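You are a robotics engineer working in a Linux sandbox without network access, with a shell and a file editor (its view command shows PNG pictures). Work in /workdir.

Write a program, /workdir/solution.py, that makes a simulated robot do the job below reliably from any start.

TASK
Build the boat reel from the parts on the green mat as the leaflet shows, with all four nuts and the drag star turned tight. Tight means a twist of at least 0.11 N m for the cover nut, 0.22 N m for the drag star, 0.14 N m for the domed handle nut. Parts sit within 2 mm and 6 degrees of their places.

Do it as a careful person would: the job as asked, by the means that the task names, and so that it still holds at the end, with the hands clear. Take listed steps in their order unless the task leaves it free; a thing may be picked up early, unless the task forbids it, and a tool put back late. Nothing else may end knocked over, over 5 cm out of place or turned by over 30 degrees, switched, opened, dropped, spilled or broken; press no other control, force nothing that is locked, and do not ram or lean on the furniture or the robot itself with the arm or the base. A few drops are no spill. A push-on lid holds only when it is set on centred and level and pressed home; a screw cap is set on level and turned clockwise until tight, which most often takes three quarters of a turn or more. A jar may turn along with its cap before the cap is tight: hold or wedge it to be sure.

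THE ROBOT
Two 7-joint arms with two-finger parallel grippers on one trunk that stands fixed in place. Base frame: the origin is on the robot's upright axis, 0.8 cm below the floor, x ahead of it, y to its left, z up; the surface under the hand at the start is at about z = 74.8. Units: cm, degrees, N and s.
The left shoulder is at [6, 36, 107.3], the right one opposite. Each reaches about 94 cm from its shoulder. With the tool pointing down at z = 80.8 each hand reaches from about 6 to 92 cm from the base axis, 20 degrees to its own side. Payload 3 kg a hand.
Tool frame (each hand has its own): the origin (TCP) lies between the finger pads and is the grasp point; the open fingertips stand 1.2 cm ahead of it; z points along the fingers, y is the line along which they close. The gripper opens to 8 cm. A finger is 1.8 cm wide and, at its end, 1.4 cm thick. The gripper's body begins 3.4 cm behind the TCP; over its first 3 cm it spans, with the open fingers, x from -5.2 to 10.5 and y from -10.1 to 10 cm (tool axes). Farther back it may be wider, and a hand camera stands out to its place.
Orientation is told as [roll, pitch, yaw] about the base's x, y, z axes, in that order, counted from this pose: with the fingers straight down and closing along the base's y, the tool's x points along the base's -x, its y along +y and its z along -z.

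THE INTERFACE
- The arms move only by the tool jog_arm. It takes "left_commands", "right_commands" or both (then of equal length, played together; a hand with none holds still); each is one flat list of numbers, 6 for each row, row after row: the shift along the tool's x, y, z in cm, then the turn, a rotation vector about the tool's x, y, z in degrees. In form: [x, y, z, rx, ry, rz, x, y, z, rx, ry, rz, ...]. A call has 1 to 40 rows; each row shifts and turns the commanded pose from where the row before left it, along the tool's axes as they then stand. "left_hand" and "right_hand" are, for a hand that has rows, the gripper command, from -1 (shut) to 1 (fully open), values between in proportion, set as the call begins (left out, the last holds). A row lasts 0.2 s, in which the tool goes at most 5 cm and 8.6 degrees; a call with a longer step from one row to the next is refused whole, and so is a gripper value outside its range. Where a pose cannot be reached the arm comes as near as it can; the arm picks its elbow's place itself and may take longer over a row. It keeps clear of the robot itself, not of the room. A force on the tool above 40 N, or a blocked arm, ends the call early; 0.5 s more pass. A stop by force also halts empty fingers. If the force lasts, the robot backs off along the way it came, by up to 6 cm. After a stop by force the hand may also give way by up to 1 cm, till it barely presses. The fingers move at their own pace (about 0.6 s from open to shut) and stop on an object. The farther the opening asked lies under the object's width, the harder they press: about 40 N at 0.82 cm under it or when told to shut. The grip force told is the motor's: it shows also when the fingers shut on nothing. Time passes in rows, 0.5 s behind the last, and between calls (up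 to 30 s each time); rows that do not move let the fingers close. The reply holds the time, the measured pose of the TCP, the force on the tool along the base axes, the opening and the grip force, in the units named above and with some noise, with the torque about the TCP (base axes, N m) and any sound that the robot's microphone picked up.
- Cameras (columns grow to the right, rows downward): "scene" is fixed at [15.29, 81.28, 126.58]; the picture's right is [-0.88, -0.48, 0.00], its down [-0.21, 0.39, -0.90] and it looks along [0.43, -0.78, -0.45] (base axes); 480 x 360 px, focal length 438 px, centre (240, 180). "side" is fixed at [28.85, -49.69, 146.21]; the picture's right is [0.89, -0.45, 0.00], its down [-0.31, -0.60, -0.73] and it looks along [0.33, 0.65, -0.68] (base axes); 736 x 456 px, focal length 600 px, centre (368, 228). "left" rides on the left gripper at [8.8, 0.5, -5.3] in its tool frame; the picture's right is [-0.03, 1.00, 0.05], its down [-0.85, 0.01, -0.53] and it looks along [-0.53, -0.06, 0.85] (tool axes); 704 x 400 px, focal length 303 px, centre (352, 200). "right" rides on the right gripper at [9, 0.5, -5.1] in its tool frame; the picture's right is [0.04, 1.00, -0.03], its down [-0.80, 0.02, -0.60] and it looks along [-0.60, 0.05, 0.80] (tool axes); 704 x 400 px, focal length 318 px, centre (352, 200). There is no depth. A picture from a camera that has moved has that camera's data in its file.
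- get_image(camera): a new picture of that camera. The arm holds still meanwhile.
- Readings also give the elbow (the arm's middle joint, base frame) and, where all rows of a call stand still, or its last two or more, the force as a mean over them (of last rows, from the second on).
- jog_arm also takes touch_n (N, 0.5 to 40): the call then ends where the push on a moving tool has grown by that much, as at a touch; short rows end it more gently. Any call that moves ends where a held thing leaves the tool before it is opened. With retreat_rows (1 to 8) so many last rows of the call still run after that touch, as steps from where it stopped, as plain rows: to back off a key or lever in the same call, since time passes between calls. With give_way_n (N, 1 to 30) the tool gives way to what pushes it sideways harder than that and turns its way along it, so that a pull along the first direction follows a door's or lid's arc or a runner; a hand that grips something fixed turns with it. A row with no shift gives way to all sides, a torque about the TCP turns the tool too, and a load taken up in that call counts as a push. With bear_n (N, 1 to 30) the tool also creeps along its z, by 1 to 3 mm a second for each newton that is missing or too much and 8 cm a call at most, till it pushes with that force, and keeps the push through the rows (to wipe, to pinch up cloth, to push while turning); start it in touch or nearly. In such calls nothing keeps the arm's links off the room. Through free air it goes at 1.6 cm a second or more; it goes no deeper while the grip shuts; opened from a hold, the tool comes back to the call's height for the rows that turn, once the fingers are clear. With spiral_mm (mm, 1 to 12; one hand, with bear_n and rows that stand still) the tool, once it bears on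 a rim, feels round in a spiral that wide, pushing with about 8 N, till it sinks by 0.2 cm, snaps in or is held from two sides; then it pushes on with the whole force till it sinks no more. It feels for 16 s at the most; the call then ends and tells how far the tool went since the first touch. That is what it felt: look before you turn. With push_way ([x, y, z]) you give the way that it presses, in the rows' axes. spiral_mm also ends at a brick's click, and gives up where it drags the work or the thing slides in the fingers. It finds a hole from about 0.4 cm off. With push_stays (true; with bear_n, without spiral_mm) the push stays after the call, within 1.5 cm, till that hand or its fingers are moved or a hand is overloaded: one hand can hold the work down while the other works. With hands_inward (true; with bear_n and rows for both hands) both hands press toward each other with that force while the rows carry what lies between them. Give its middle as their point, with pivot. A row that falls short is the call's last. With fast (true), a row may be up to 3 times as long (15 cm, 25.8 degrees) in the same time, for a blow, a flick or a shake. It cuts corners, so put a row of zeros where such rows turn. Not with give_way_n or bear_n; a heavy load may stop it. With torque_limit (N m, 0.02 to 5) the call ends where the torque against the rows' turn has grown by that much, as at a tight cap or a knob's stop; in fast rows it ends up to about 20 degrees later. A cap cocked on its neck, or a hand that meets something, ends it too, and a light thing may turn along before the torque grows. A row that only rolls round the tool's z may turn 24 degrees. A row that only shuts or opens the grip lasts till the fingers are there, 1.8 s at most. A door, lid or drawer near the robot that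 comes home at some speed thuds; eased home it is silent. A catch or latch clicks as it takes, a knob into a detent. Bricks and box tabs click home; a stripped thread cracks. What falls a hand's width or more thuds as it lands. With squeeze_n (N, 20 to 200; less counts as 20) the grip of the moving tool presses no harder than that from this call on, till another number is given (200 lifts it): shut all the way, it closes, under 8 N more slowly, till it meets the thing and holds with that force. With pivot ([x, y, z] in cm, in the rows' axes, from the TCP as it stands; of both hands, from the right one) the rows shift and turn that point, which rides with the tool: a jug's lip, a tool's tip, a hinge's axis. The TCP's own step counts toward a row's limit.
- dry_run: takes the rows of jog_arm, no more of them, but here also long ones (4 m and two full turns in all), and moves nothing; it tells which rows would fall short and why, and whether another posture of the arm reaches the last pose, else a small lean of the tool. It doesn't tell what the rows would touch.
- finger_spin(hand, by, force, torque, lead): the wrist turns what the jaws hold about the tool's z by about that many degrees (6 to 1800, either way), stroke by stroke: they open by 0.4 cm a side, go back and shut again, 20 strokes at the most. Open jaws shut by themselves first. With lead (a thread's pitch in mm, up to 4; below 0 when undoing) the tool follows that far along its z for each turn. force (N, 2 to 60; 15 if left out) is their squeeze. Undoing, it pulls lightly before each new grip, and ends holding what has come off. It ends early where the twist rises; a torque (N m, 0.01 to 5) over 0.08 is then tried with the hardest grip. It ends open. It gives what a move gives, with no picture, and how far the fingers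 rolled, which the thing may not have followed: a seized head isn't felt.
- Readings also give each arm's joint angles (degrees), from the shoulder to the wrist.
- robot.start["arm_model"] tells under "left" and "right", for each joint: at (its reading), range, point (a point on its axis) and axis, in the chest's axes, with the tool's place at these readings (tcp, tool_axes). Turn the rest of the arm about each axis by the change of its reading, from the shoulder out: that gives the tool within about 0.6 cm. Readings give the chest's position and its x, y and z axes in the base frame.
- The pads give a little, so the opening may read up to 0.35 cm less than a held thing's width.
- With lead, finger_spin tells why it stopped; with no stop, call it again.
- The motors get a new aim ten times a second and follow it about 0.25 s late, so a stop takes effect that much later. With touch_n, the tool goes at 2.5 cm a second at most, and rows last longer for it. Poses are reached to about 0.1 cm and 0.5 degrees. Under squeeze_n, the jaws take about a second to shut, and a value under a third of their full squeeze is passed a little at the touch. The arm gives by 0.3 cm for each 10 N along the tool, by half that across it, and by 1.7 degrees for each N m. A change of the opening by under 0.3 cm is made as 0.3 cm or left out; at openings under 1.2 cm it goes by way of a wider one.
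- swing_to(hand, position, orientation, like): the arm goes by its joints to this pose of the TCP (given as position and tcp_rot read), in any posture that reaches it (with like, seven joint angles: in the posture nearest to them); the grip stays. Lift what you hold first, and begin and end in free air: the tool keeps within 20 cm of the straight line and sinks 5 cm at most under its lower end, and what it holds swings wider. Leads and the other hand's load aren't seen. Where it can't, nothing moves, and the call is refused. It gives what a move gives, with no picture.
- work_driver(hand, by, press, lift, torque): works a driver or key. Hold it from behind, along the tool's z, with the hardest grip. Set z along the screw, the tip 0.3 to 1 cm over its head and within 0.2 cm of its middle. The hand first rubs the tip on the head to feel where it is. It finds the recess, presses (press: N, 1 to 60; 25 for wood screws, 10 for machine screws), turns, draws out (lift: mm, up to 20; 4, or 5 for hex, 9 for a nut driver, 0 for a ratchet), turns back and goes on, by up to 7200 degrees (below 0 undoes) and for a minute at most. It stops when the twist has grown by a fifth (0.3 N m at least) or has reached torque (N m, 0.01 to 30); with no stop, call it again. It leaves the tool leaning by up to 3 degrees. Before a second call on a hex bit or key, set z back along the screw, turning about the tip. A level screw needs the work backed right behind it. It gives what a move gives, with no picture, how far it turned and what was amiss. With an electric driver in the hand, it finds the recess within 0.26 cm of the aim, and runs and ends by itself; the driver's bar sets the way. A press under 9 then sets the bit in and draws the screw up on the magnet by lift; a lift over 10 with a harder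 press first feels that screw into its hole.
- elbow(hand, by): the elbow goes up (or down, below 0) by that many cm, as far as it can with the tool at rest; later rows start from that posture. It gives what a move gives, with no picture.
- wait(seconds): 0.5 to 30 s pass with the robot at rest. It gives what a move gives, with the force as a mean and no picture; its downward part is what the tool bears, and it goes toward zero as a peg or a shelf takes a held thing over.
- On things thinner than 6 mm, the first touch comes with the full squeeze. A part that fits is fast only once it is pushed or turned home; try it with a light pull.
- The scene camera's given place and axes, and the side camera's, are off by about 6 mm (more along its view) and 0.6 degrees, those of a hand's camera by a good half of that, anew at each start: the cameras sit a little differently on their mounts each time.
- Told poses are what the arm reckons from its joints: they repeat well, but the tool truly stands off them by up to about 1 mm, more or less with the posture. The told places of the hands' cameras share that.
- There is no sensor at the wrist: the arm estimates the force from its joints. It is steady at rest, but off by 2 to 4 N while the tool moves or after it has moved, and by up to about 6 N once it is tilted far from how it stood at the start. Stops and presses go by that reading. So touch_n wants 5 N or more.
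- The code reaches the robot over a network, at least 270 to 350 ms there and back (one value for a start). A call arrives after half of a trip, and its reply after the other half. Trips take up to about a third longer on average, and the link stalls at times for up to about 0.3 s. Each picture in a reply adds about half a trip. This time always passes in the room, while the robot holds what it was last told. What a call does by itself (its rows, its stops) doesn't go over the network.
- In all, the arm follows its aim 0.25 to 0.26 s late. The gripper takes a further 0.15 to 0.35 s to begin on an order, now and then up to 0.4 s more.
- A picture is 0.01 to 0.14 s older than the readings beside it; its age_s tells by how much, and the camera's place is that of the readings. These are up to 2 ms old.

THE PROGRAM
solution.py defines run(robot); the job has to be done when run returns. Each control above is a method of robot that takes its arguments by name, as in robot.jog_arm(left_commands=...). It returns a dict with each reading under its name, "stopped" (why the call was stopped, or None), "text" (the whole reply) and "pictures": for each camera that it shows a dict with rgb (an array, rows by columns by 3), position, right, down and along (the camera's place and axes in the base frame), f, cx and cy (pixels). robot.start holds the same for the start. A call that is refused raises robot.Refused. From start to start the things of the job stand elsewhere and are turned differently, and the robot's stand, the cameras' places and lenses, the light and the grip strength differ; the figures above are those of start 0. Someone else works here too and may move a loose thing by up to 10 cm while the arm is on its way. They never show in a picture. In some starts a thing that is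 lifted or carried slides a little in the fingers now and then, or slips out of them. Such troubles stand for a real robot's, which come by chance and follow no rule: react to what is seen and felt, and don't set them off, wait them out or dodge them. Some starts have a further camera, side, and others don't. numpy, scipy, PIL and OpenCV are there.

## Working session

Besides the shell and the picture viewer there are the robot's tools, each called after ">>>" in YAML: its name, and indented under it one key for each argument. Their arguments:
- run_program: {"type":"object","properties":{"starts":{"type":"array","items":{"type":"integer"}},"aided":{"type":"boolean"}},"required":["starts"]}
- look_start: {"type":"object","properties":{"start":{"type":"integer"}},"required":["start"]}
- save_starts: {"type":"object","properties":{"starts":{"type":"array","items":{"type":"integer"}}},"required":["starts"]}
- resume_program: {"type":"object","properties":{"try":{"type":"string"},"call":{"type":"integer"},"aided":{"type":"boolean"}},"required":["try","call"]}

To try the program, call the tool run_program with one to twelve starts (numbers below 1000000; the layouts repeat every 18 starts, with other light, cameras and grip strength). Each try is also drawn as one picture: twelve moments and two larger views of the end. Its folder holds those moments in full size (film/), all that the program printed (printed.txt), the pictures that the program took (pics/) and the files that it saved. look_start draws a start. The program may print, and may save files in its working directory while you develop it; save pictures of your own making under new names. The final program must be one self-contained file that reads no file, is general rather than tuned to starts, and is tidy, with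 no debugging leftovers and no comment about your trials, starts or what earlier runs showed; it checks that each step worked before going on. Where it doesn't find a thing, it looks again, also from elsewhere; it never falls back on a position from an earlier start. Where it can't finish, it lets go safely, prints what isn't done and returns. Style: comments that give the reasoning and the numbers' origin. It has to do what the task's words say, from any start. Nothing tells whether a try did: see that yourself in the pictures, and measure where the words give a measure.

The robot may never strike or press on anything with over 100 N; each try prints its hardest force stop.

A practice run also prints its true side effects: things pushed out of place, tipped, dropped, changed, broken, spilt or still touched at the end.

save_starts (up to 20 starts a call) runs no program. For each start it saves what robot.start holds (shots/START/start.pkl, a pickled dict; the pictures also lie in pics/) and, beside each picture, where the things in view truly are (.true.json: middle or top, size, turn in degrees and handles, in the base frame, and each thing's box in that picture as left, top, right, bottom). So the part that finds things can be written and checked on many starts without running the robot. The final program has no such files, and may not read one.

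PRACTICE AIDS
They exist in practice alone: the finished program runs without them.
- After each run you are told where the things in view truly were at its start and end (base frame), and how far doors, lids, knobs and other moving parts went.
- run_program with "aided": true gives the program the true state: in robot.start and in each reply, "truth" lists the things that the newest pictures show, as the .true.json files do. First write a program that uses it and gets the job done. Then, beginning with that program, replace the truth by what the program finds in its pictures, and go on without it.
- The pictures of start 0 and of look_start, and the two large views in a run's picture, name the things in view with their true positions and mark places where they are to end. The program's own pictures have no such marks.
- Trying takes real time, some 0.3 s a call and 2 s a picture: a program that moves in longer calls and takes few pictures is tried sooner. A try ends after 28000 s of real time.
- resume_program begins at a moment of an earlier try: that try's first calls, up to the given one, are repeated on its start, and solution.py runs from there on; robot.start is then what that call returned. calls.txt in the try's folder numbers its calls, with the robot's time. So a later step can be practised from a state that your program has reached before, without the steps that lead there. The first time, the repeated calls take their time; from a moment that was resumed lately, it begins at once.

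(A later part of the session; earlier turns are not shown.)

View /workdir/v/a.png

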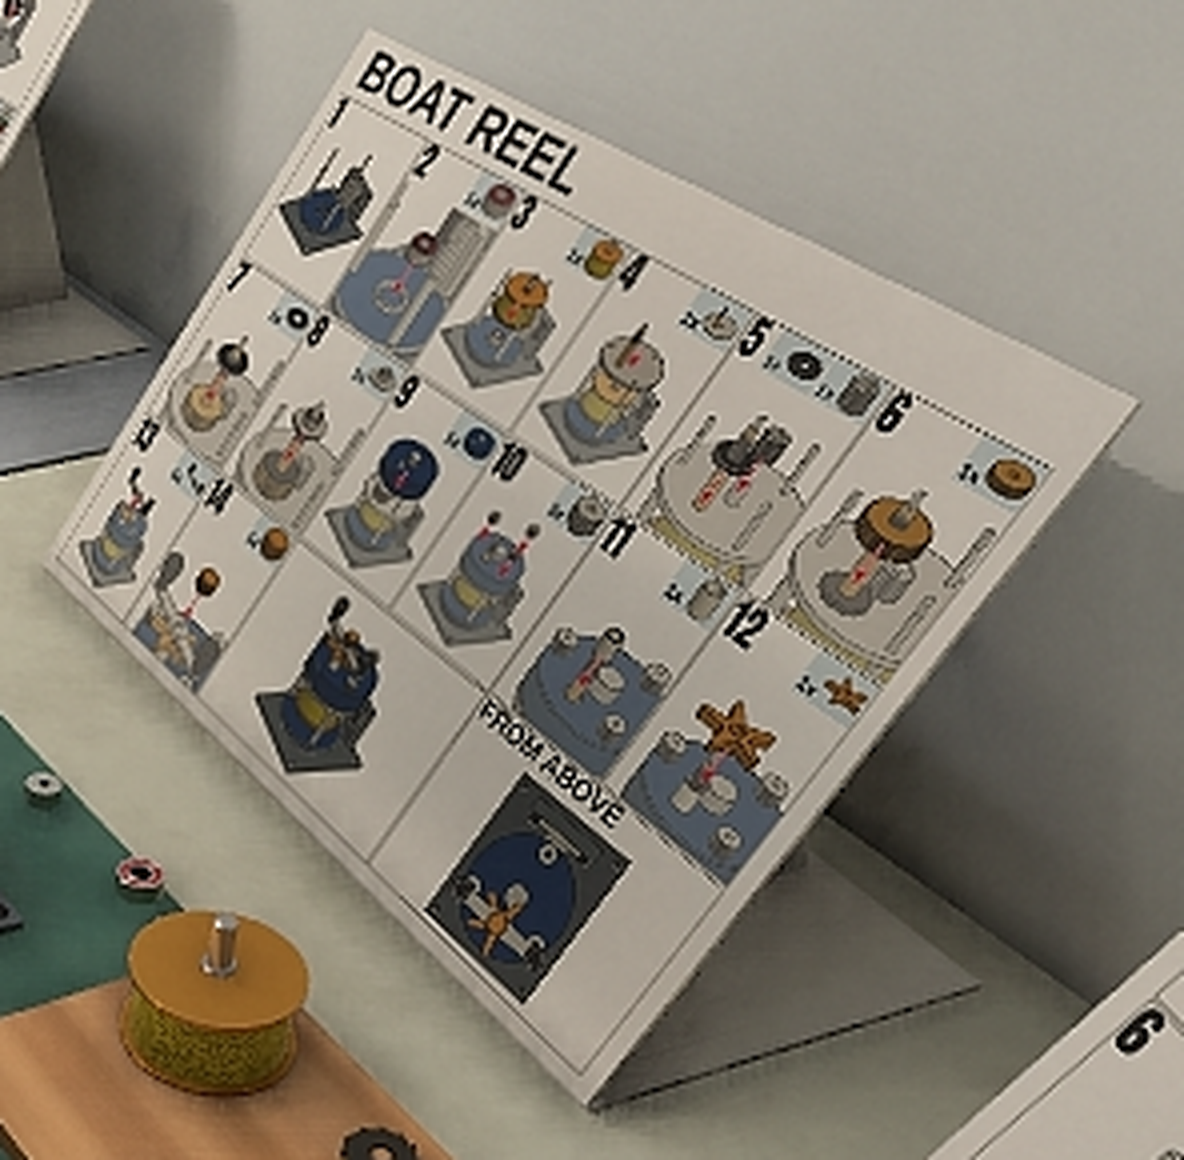

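```bash
mkdir -p /workdir/dev && cd /workdir && cat > dev/base.py <<'E'
import numpy as np, cv2, math, time, json, os, sys
from scipy.spatial.transform import Rotation as Rot
DOWN = np.diag([-1.0, 1.0, -1.0])
def rpy_to_R(rpy): return Rot.from_euler('xyz', rpy, degrees=True).as_matrix() @ DOWN
def R_to_rpy(R): return Rot.from_matrix(R @ DOWN).as_euler('xyz', degrees=True)
def down(yaw): return rpy_to_R([0,0,yaw])
class Arm:
    def __init__(s, robot, name):
        s.robot, s.name = robot, name
        s.take(robot.start); s.sync()
    def take(s, r):
        s.r = r; n = s.name
        if n+'_position' in r:
            s.p = np.array(r[n+'_position'], float); s.R = rpy_to_R(r[n+'_tcp_rot'])
            s.F = np.array(r[n+'_force'], float); s.T=np.array(r[n+'_ft_torque'], float); s.w = r[n+'_gripper_width']; s.gf=r[n+'_grip_force']
            s.q = np.array(r[n+'_joint angles'])
        return r
    def sync(s): s.cp, s.cR = s.p.copy(), s.R.copy()
    def rows_to(s, p, R, step=4.5, turn=8.0, p0=None, R0=None):
        p0 = s.cp if p0 is None else p0; R0 = s.cR if R0 is None else R0
        rv = Rot.from_matrix(R0.T @ R).as_rotvec(degrees=True)
        n = max(1, int(math.ceil(max(np.linalg.norm(p-p0)/step, np.linalg.norm(rv)/turn))))
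        rows = []
        for i in range(n):
            Ri = R0 @ Rot.from_rotvec(rv*i/n, degrees=True).as_matrix()
            rows.append(list(Ri.T @ (p-p0)/n) + list(rv/n))
        return rows
    def jog(s, rows, hand=None, **kw):
        a = {s.name+'_commands': [float(x) for r in rows for x in r]}
        if hand is not None: a[s.name+'_hand'] = float(hand)
        return s.take(s.robot.jog_arm(**a, **kw))
    def move(s, p, R=None, hand=None, step=4.5, turn=8.0, **kw):
        p = np.array(p, float); R = s.cR if R is None else R
        rows = s.rows_to(p, R, step, turn)
        for i in range(0, len(rows), 40):
            r = s.jog(rows[i:i+40], hand, **kw)
            if r['stopped']:
                s.sync(); return r
        s.cp, s.cR = p, R
        return r
    def snap(s): return s.robot.get_image(camera=s.name)
E
cat > dev/e1.py <<'E'
def run(robot):
    print(os.getcwd(), os.listdir('.'), [a for a in dir(robot) if not a.startswith('_')])
    L = Arm(robot,'left')
    pic = robot.start['pictures']['left']
    cam = L.R.T @ (pic['position']-L.p); CR = L.R.T @ np.array([pic['right'],pic['down'],pic['along']]).T
    print(cam, CR)
    BL=np.array([79.4,44.4,73.1]); BR=np.array([87.3,3.0,73.1])
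    e=(BR-BL)/np.linalg.norm(BR-BL); n=np.array([-e[1],e[0],0])
    sp=robot.start['pictures']['side']
    ray=sp['along']+sp['right']*(725-sp['cx'])/sp['f']+sp['down']*(160.5-sp['cy'])/sp['f']
    t=np.dot(BR-sp['position'],e)/np.dot(ray,e); TR=sp['position']+t*ray
    up=TR-BR; H=np.linalg.norm(up); up/=H
    print('TR',TR,H,up)
    nn=np.cross(e,up); print(nn)
    C=np.array([-e,up,-nn]).T
    print(np.linalg.det(C))
    R=Rot.from_matrix(C@CR.T).as_matrix()
    for (a,b,d) in [(21,17,26),(8,22,14),(21,22,14),(34,22,14),(34,14,14),(21,14,14),(8,14,14),(8,8,14),(21,8,14),(32,8,14)]:
        c=BL+e*a+up*b+nn*d
        r=L.move(c-R@cam,R)
        print(L.cp,L.p,R_to_rpy(L.cR),r['left_tcp_rot'],r['stopped'],list(r['pictures']))
        r2=L.snap()
    print(r['text']); print(r2['text'], r2.keys())
    L.move([55,22,100],down(0))
    for yaw in (0,-60,60,120):
        R=down(yaw); al=R@CR[:,2]
        c=np.array([61.4,21.8,76])-al*20
        r=L.move(c-R@cam,R); L.snap()
        print(L.cp,L.p,R_to_rpy(L.cR),r['left_tcp_rot'],r['stopped'],L.q)
E
cat dev/base.py dev/e1.py > solution.py
```

```text
(no output)
```

>>> run_program:
  starts: [4]
  aided: true

```text
start 4: the program ran to its end; ended at 39 s after 29 calls; force stops 0; side effects: none; picture: runs/002_start4/film.png
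truly, at the start (base frame, cm): red sealed bearing middle [75.6, 18.2, 73.6], turned -35.0 degrees; boat reel spool middle [74.3, 7.8, 76.8], turned -77.0 degrees; gear bridge middle [39.7, 40.1, 76.6], turned 67.0 degrees; pinion gear middle [53.2, 6.9, 73.9], turned -139.0 degrees; dark ratchet wheel middle [77.5, -0.3, 75.2], turned -79.0 degrees; brass drive gear middle [44.8, 25.2, 73.6], turned -78.0 degrees; carbon drag disc middle [70.3, -2.0, 75.1], turned 113.0 degrees; pressure plate middle [44.2, 17.1, 73.6], turned -40.0 degrees; gear cover middle [56.1, 40.5, 74.9], turned 93.0 degrees; white spacer sleeve middle [52.2, 24.9, 73.9], turned 104.0 degrees; twin grip handle middle [47.1, 3.4, 74.6], turned 2.0 degrees; cover nut middle [60.9, 7.4, 73.7], turned 147.0 degrees; cover nut middle [73.5, 24.9, 73.7], turned -91.0 degrees; cover nut middle [59.3, 29.0, 73.7], turned -78.0 degrees; drag star middle [52.2, 14.3, 73.6], turned -93.0 degrees; domed handle nut middle [55.5, -4.7, 73.8], turned 80.0 degrees
truly, at the end (base frame, cm): red sealed bearing middle [75.6, 18.2, 73.6], turned -35.0 degrees; boat reel spool middle [74.3, 7.8, 76.8], turned -77.0 degrees; gear bridge middle [39.7, 40.1, 76.6], turned 67.0 degrees; pinion gear middle [53.2, 6.9, 73.9], turned -139.0 degrees; dark ratchet wheel middle [77.5, -0.3, 75.2], turned -79.0 degrees; brass drive gear middle [44.8, 25.2, 73.6], turned -78.0 degrees; carbon drag disc middle [70.3, -2.0, 75.1], turned 113.0 degrees; pressure plate middle [44.2, 17.1, 73.6], turned -40.0 degrees; gear cover middle [56.1, 40.5, 74.9], turned 93.0 degrees; white spacer sleeve middle [52.2, 24.9, 73.9], turned 104.0 degrees; twin grip handle middle [47.1, 3.4, 74.6], turned 2.0 degrees; cover nut middle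 [60.9, 7.4, 73.7], turned 147.0 degrees; cover nut middle [73.5, 24.9, 73.7], turned -91.0 degrees; cover nut middle [59.3, 29.0, 73.7], turned -78.0 degrees; drag star middle [52.2, 14.3, 73.6], turned -93.0 degrees; domed handle nut middle [55.5, -4.7, 73.8], turned 80.0 degrees
805 -20.34823185  11.39427059] [-2.6, -20.4, 11.5] None []
[92.52809413 25.32385238 97.39772558] [92.35 25.18 97.4 ] [ -2.63263805 -20.34823185  11.39427059] [-2.6, -20.4, 11.4] None []
[94.96480348 12.55426164 97.39772558] [92.36 25.21 97.4 ] [ -2.63263805 -20.34823185  11.39427059] [-2.7, -20.4, 11.4] None []
[90.91297372 11.7810864  90.54317412] [88.25 24.64 90.44] [ -2.63263805 -20.34823185  11.39427059] [-2.7, -20.4, 11.5] None []
[88.47626438 24.55067713 90.54317412] [85.7  37.28 90.51] [ -2.63263805 -20.34823185  11.39427059] [-2.8, -20.5, 11.4] None []
[86.03955504 37.32026787 90.54317412] [83.36 50.17 90.47] [ -2.63263805 -20.34823185  11.39427059] [-2.7, -20.4, 11.5] None []
[83.00068272 36.74038644 85.40226053] [80.31 49.58 85.41] [ -2.63263805 -20.34823185  11.39427059] [-2.6, -20.5, 11.5] None []
[85.43739206 23.9707957  85.40226053] [82.76 36.83 85.34] [ -2.63263805 -20.34823185  11.39427059] [-2.5, -20.3, 11.6] None []
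[87.49922305 13.16575738 85.40226053] [84.86 26.01 85.36] [ -2.63263805 -20.34823185  11.39427059] [-2.5, -20.4, 11.5] None []
time_s: 22.8
left_position: [84.86, 26.01, 85.36]
left_tcp_rot: [-2.5, -20.4, 11.5]
left_force: [-0.4, -1.3, -1.2]
left_ft_torque: [0.08, -0.04, -0.02]
left_gripper_width: 7.99
left_grip_force: 0.3
left_joint angles: [9.9, 51.1, -3.0, 80.0, -4.4, 29.0, 22.9]
left_elbow: [35.39, 31.3, 120.8]
right_position: [40.65, -5.85, 109.58]
right_tcp_rot: [0.0, 0.1, -0.2]
right_force: [0.9, -0.8, -0.5]
right_ft_torque: [0.16, 0.01, 0.04]
right_gripper_width: 7.99
right_grip_force: 0.1
right_joint angles: [32.0, -16.4, 8.3, 132.6, 2.7, 63.8, 39.0]
right_elbow: [4.4, -35.61, 139.91]
left joints allow a turn about the tool's z of: [260.0, -120.0]
chest position: [-0.02, 0.03, 107.29]
chest axes: [[1.0, -0.0001, 0.0001], [0.0001, 1.0, -0.0002], [-0.0001, 0.0002, 1.0]]
taken dict_keys(['stopped', 'text', 'taken', 'truth', 'pictures'])
[57.65131481 21.19312639 86.48351543] [54.95 33.94 86.48] [0. 0. 0.] [0.0, 0.0, 0.3] None [ 2.000e+00  1.130e+01  4.000e-01  1.395e+02 -1.000e-01  2.920e+01
  2.700e+00]
[59.00008944 24.7430198  86.48351543] [56.33 37.49 86.39] [  0.   0. -60.] [-0.1, 0.1, -60.2] None [ -8.8  13.3   6.9 136.7  -3.2  30.3 -59.6]
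[60.05122537 18.25010659 86.48351543] [57.38 30.99 86.38] [ 0.  0. 60.] [-0.1, -0.1, 60.0] None [ 13.5  14.8  -7.6 134.4   3.8  30.8  62.9]
[63.79991056 18.8569802  86.48351543] [61.11 31.57 86.38] [  0.   0. 120.] [0.2, 0.0, 120.0] None [ 21.6  20.3 -16.7 126.5  10.3  34.6 117.4]
```

```bash
cd /workdir && ls runs/002_start4 runs/002_start4/pics; head -20 runs/002_start4/printed.txt; cut -c1-300 runs/002_start4/calls.txt | head -14
```

```text
runs/002_start4:
calls.txt
film
film.png
pics
printed.txt
solution.py

runs/002_start4/pics:
000_left.json
000_left.png
000_right.json
000_right.png
000_scene.json
000_scene.png
000_side.json
000_side.png
002_left.json
002_left.png
005_left.json
005_left.png
007_left.json
007_left.png
009_left.json
009_left.png
012_left.json
012_left.png
014_left.json
014_left.png
016_left.json
016_left.png
019_left.json
019_left.png
021_left.json
021_left.png
023_left.json
023_left.png
027_left.json
027_left.png
029_left.json
029_left.png
032_left.json
032_left.png
034_left.json
034_left.png
/workdir/runs/002_start4 ['.link', 'solution.py', 'printed.txt', 'pics'] ['Refused', 'start']
[ 8.73119437  0.06578289 -5.13536926] [[-0.0096269  -0.78134762 -0.62399398]
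 [ 0.99914585 -0.03402595  0.02705454]
 [-0.04232716 -0.6231788   0.78094423]]
TR [103.20954545   6.03587945 100.01445705] 31.41207090402692 [0.50647872 0.09664691 0.85681893]
[-0.84163285 -0.16060144  0.51561741]
0.9999999999999998
[79.89610629 22.91340059 99.30103989] [79.84 22.94 99.3 ] [ -2.63263805 -20.34823185  11.39427059] [-2.6, -20.2, 11.5] None []
[90.09138479 38.09344311 97.39772558] [90.06 38.05 97.35] [ -2.63263805 -20.34823185  11.39427059] [-2.6, -20.4, 11.5] None []
[92.52809413 25.32385238 97.39772558] [92.35 25.18 97.4 ] [ -2.63263805 -20.34823185  11.39427059] [-2.6, -20.4, 11.4] None []
[94.96480348 12.55426164 97.39772558] [92.36 25.21 97.4 ] [ -2.63263805 -20.34823185  11.39427059] [-2.7, -20.4, 11.4] None []
[90.91297372 11.7810864  90.54317412] [88.25 24.64 90.44] [ -2.63263805 -20.34823185  11.39427059] [-2.7, -20.4, 11.5] None []
[88.47626438 24.55067713 90.54317412] [85.7  37.28 90.51] [ -2.63263805 -20.34823185  11.39427059] [-2.8, -20.5, 11.4] None []
[86.03955504 37.32026787 90.54317412] [83.36 50.17 90.47] [ -2.63263805 -20.34823185  11.39427059] [-2.7, -20.4, 11.5] None []
[83.00068272 36.74038644 85.40226053] [80.31 49.58 85.41] [ -2.63263805 -20.34823185  11.39427059] [-2.6, -20.5, 11.5] None []
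[85.43739206 23.9707957  85.40226053] [82.76 36.83 85.34] [ -2.63263805 -20.34823185  11.39427059] [-2.5, -20.3, 11.6] None []
[87.49922305 13.16575738 85.40226053] [84.86 26.01 85.36] [ -2.63263805 -20.34823185  11.39427059] [-2.5, -20.4, 11.5] None []
time_s: 22.8
left_position: [84.86, 26.01, 85.36]
left_tcp_rot: [-2.5, -20.4, 11.5]
1 2.5 s jog_arm
2 2.9 s get_image
3 5.8 s jog_arm
4 6.2 s get_image
5 8.0 s jog_arm
6 8.3 s get_image
7 9.8 s jog_arm
8 10.1 s get_image
9 12.6 s jog_arm
10 13.0 s get_image
11 14.6 s jog_arm
12 15.1 s get_image
13 16.8 s jog_arm
14 17.2 s get_image
```

```bash
cd /workdir && cat > dev/leaf.py <<'E'
import numpy as np, cv2, json, glob
BL=np.array([79.4,44.4,73.1]); BR=np.array([87.3,3.0,73.1]); e=(BR-BL)/np.linalg.norm(BR-BL); up=np.array([0.50647872,0.09664691,0.85681893])
def rect(f,a0,a1,b0,b1,s=40):
    p={k:np.array(v) for k,v in json.load(open(f[:-3]+'json')).items()}; im=cv2.imread(f)
    A,B=np.meshgrid(np.arange(a0,a1,1/s),np.arange(b1,b0,-1/s))
    P=BL+A[...,None]*e+B[...,None]*up-p['position']
    z=P@p['along']; u=P@p['right']/z*p['f']+p['cx']; v=P@p['down']/z*p['f']+p['cy']
    return cv2.remap(im,u.astype('f4'),v.astype('f4'),cv2.INTER_LANCZOS4)
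d='runs/002_start4/pics/'
cv2.imwrite('v/a.png',rect(d+'002_left.png',-2,44,-1,33,36))
cv2.imwrite('v/b.png',rect(d+'005_left.png',-1,25,12,30,66))
cv2.imwrite('v/c.png',rect(d+'007_left.png',14,42,12,30,66))
cv2.imwrite('v/d.png',rect(d+'021_left.png',-1,28,0,16,60))
E
python3 dev/leaf.py
```

```text
(no output)
```

View /workdir/v/a.png

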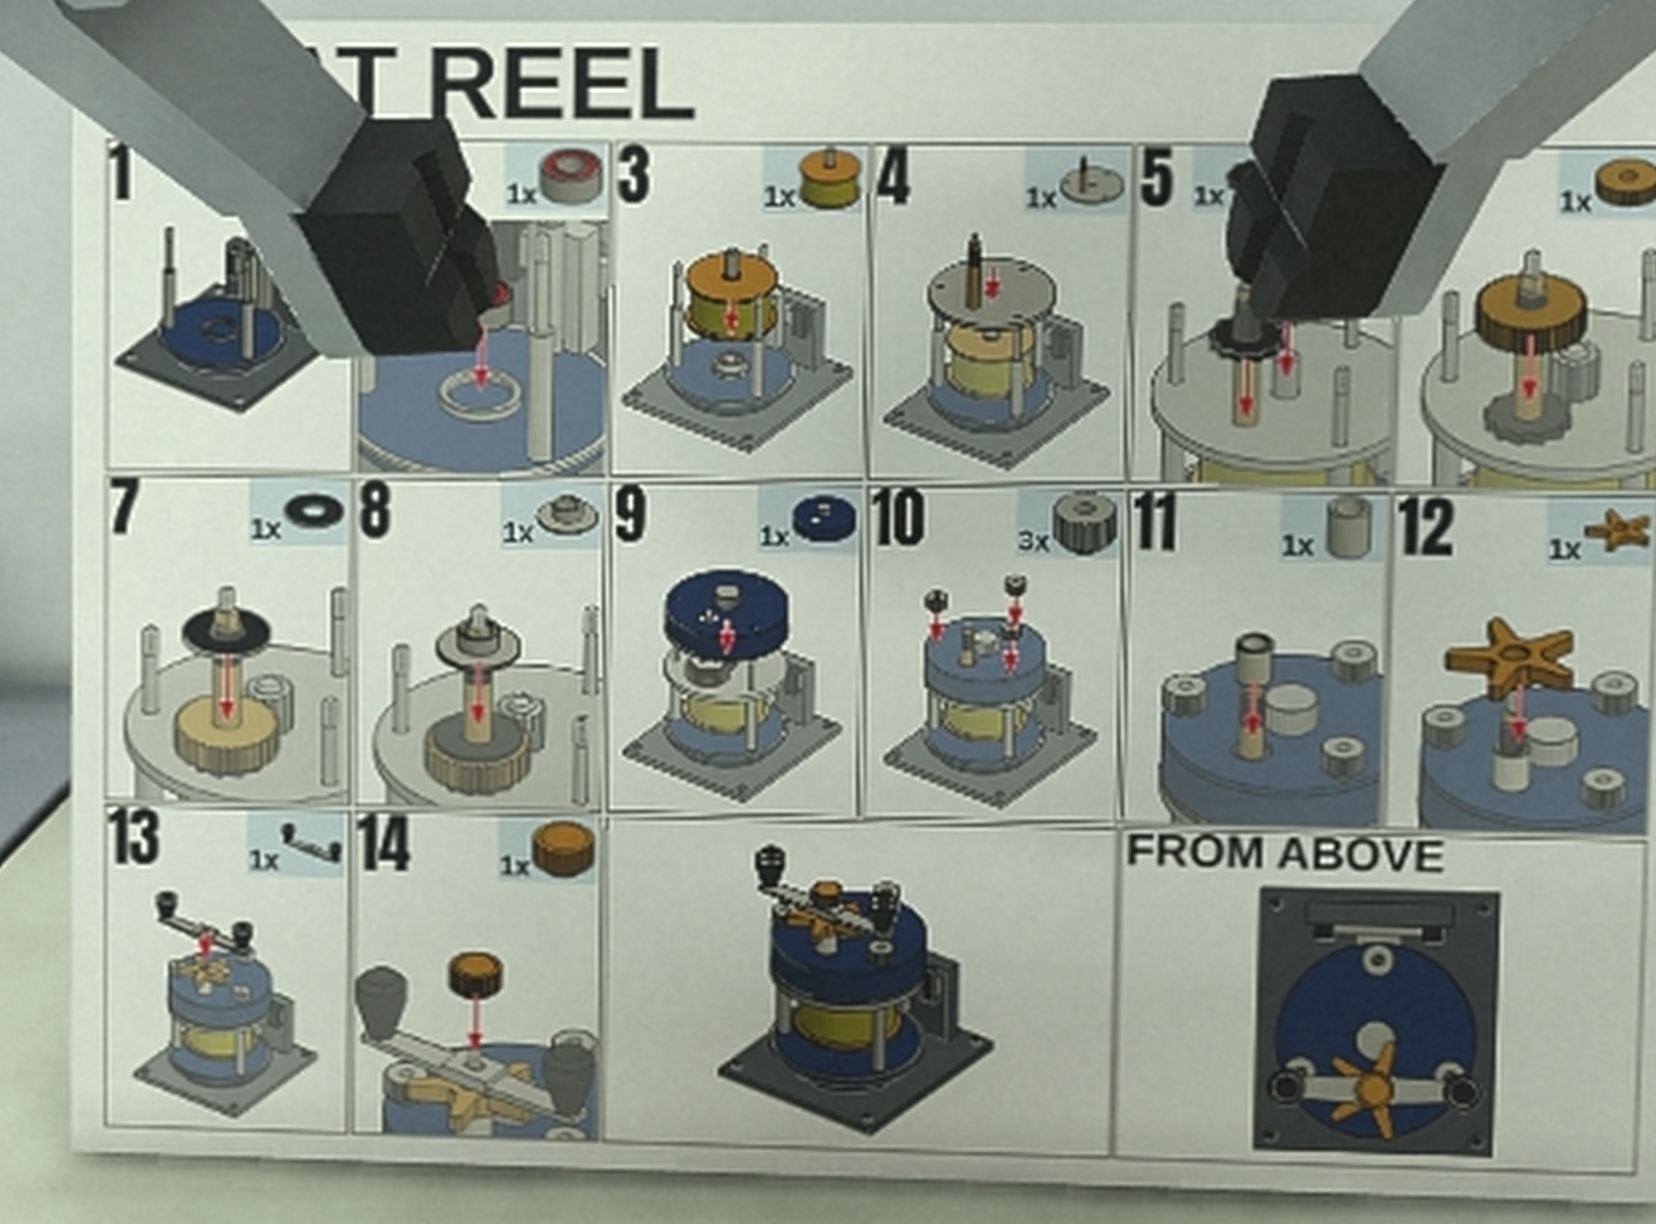

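View /workdir/v/b.png

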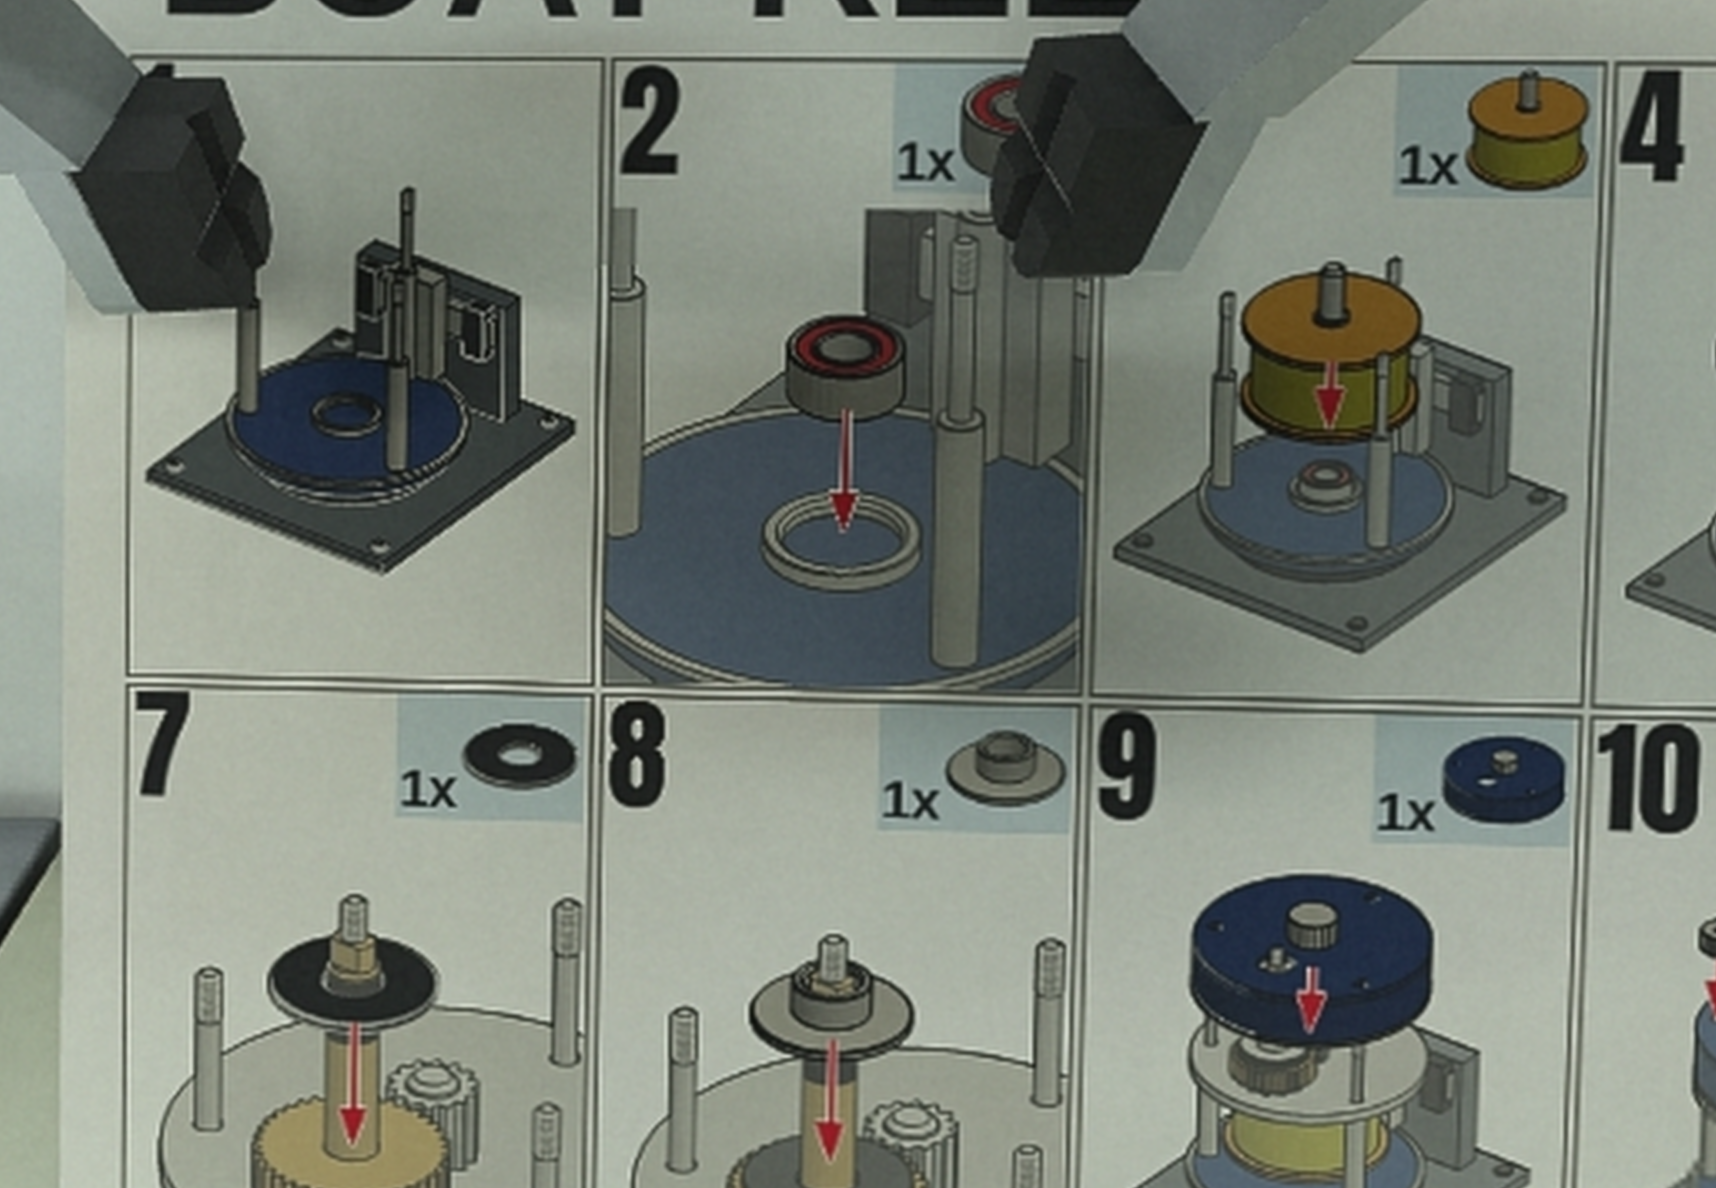

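View /workdir/v/c.png

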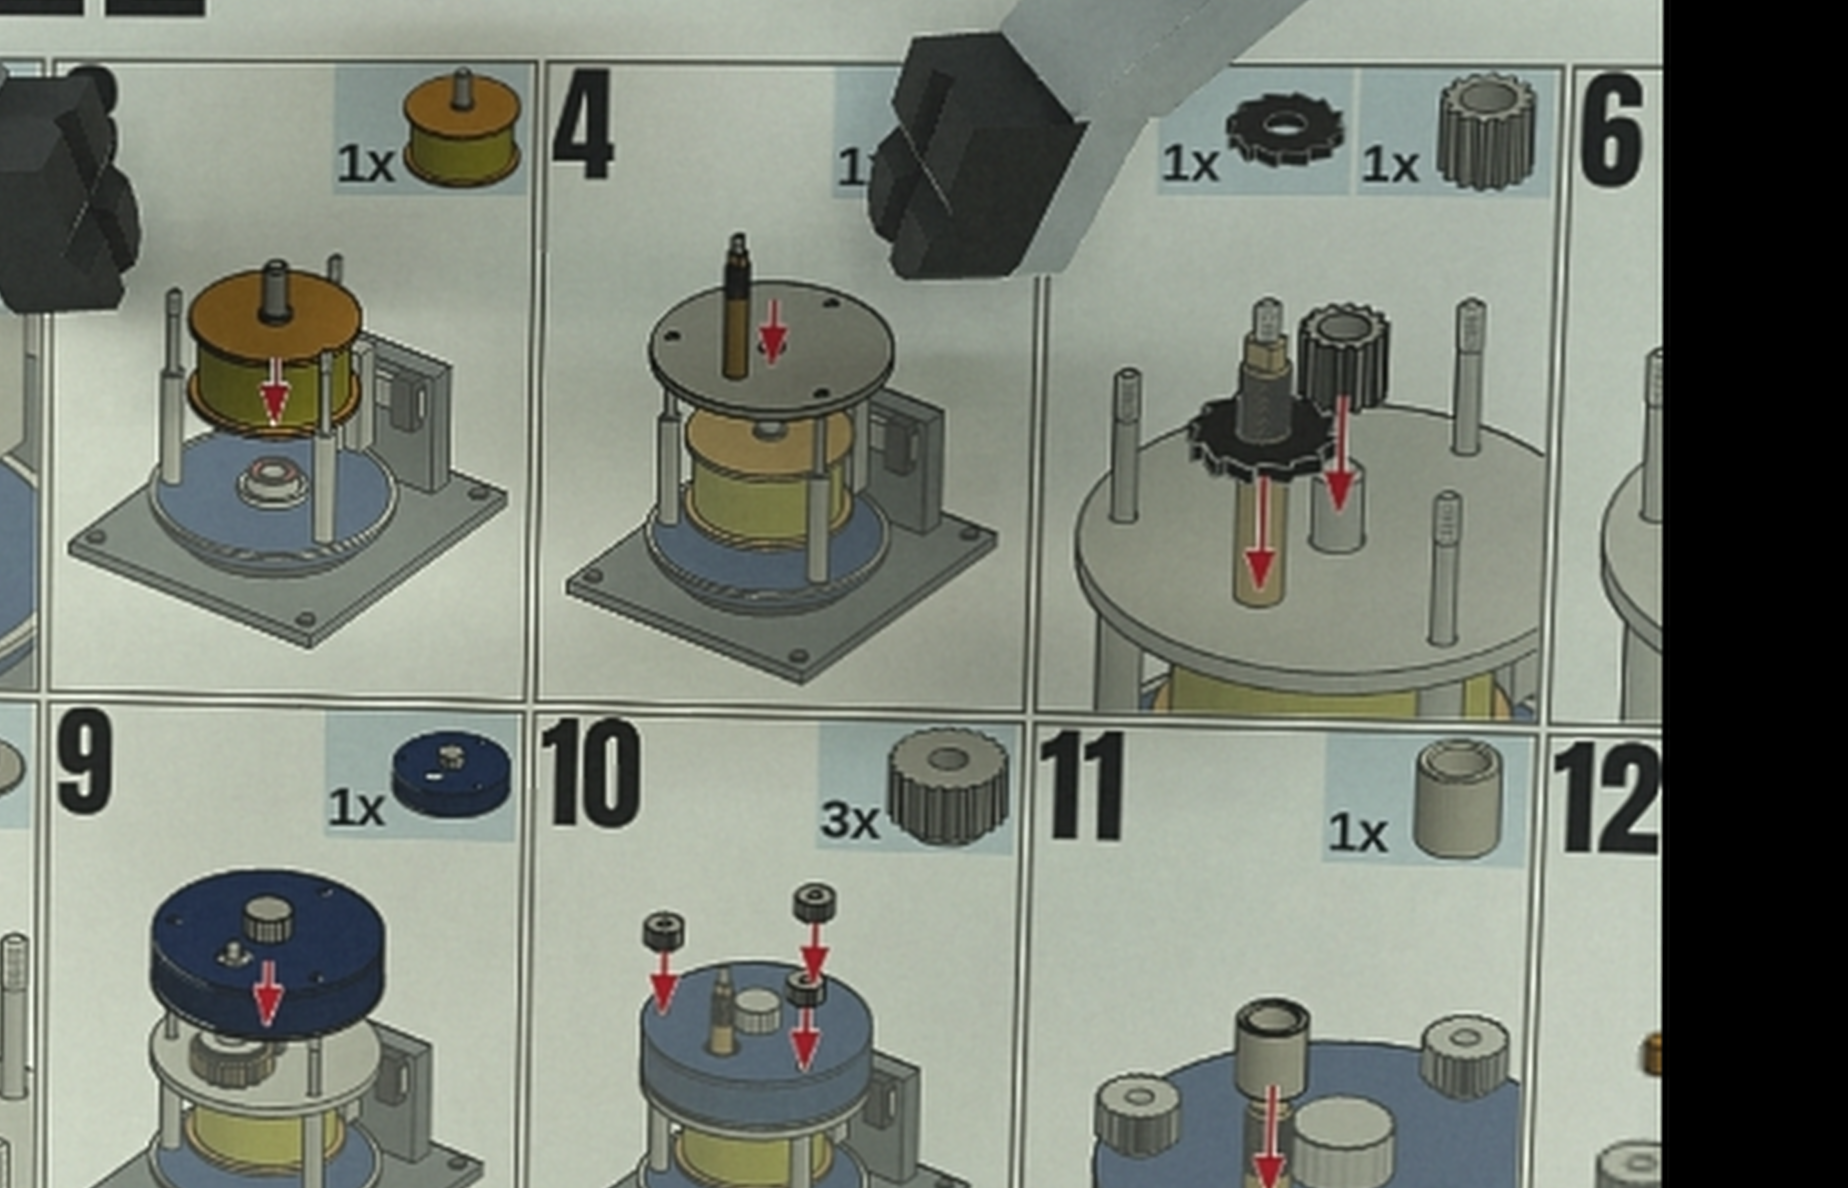

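View /workdir/v/d.png

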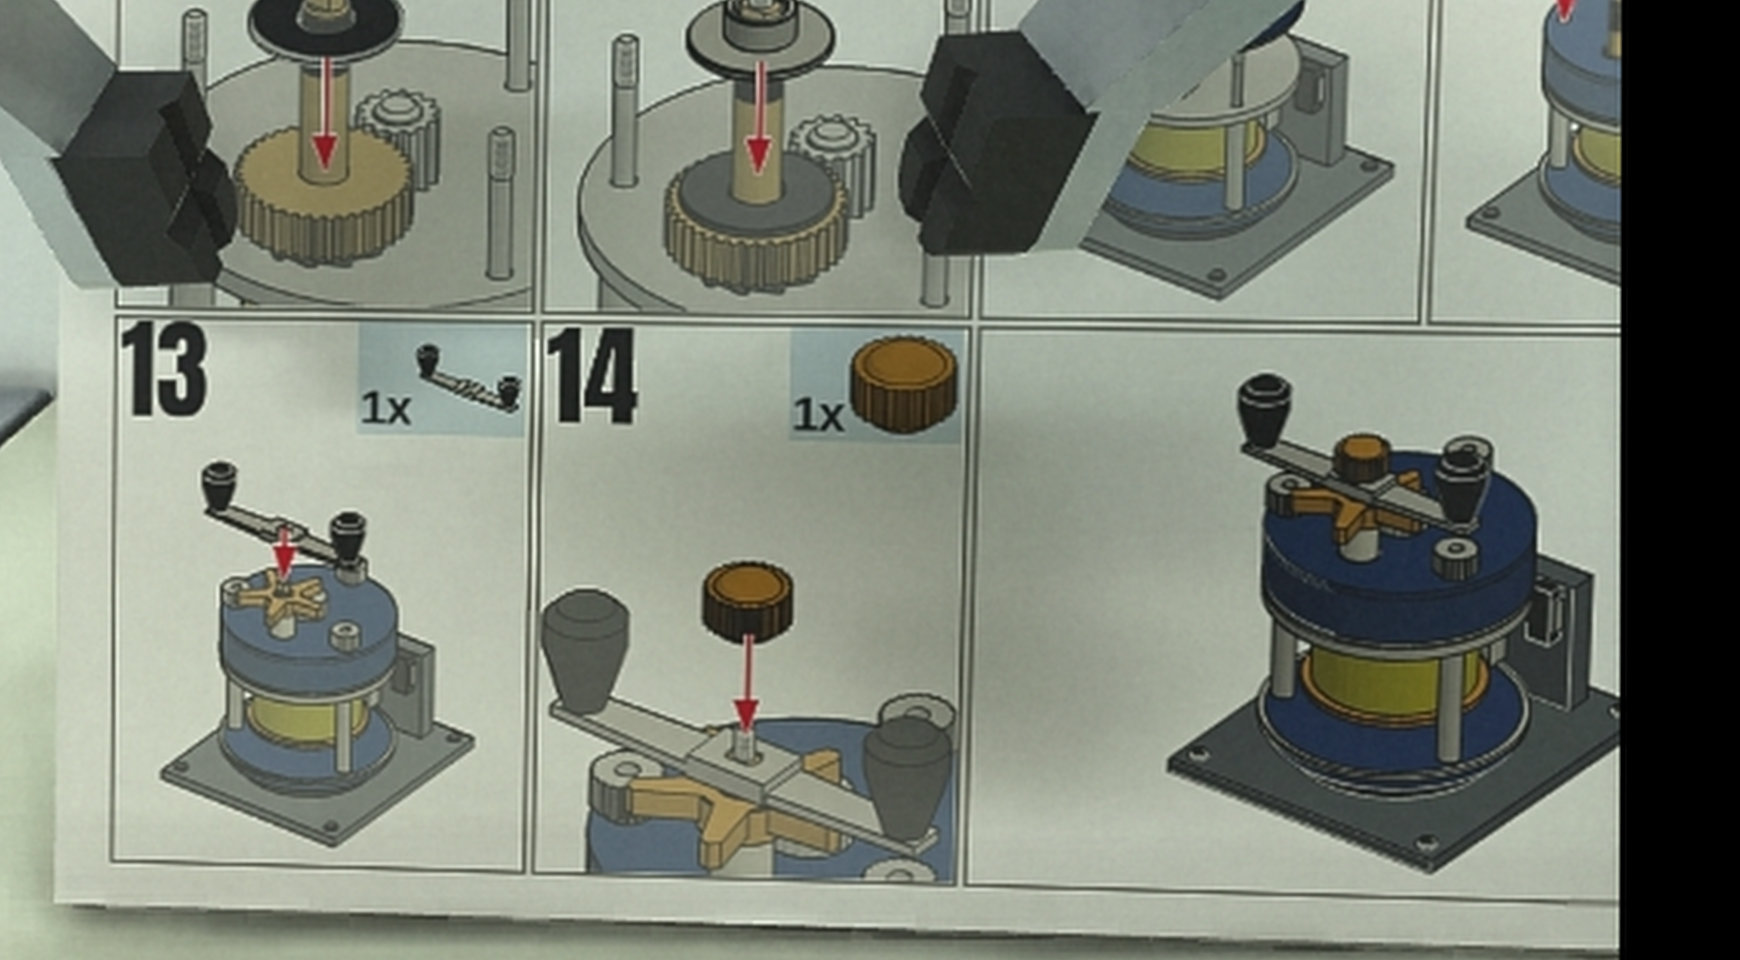

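```bash
cd /workdir && cat > dev/mont.py <<'E'
import sys
from PIL import Image
# mont.py out cols scale files...
out,cols,sc=sys.argv[1],int(sys.argv[2]),float(sys.argv[3])
fs=sys.argv[4:]; crop=None
if fs[0].startswith('c='): crop=tuple(map(int,fs[0][2:].split(','))); fs=fs[1:]
ims=[Image.open(f) for f in fs]
if crop: ims=[i.crop(crop) for i in ims]
ims=[i.resize((int(i.size[0]*sc),int(i.size[1]*sc)),Image.LANCZOS) for i in ims]
w=max(i.size[0] for i in ims);h=max(i.size[1] for i in ims)
M=Image.new('RGB',(w*cols,h*((len(ims)+cols-1)//cols)))
for j,i in enumerate(ims): M.paste(i,((j%cols)*w,(j//cols)*h))
M.save(out)
E
python3 dev/mont.py v/a.png 2 1.4 runs/002_start4/pics/0{27,29,32,34}_left.png
```

```text
(no output)
```

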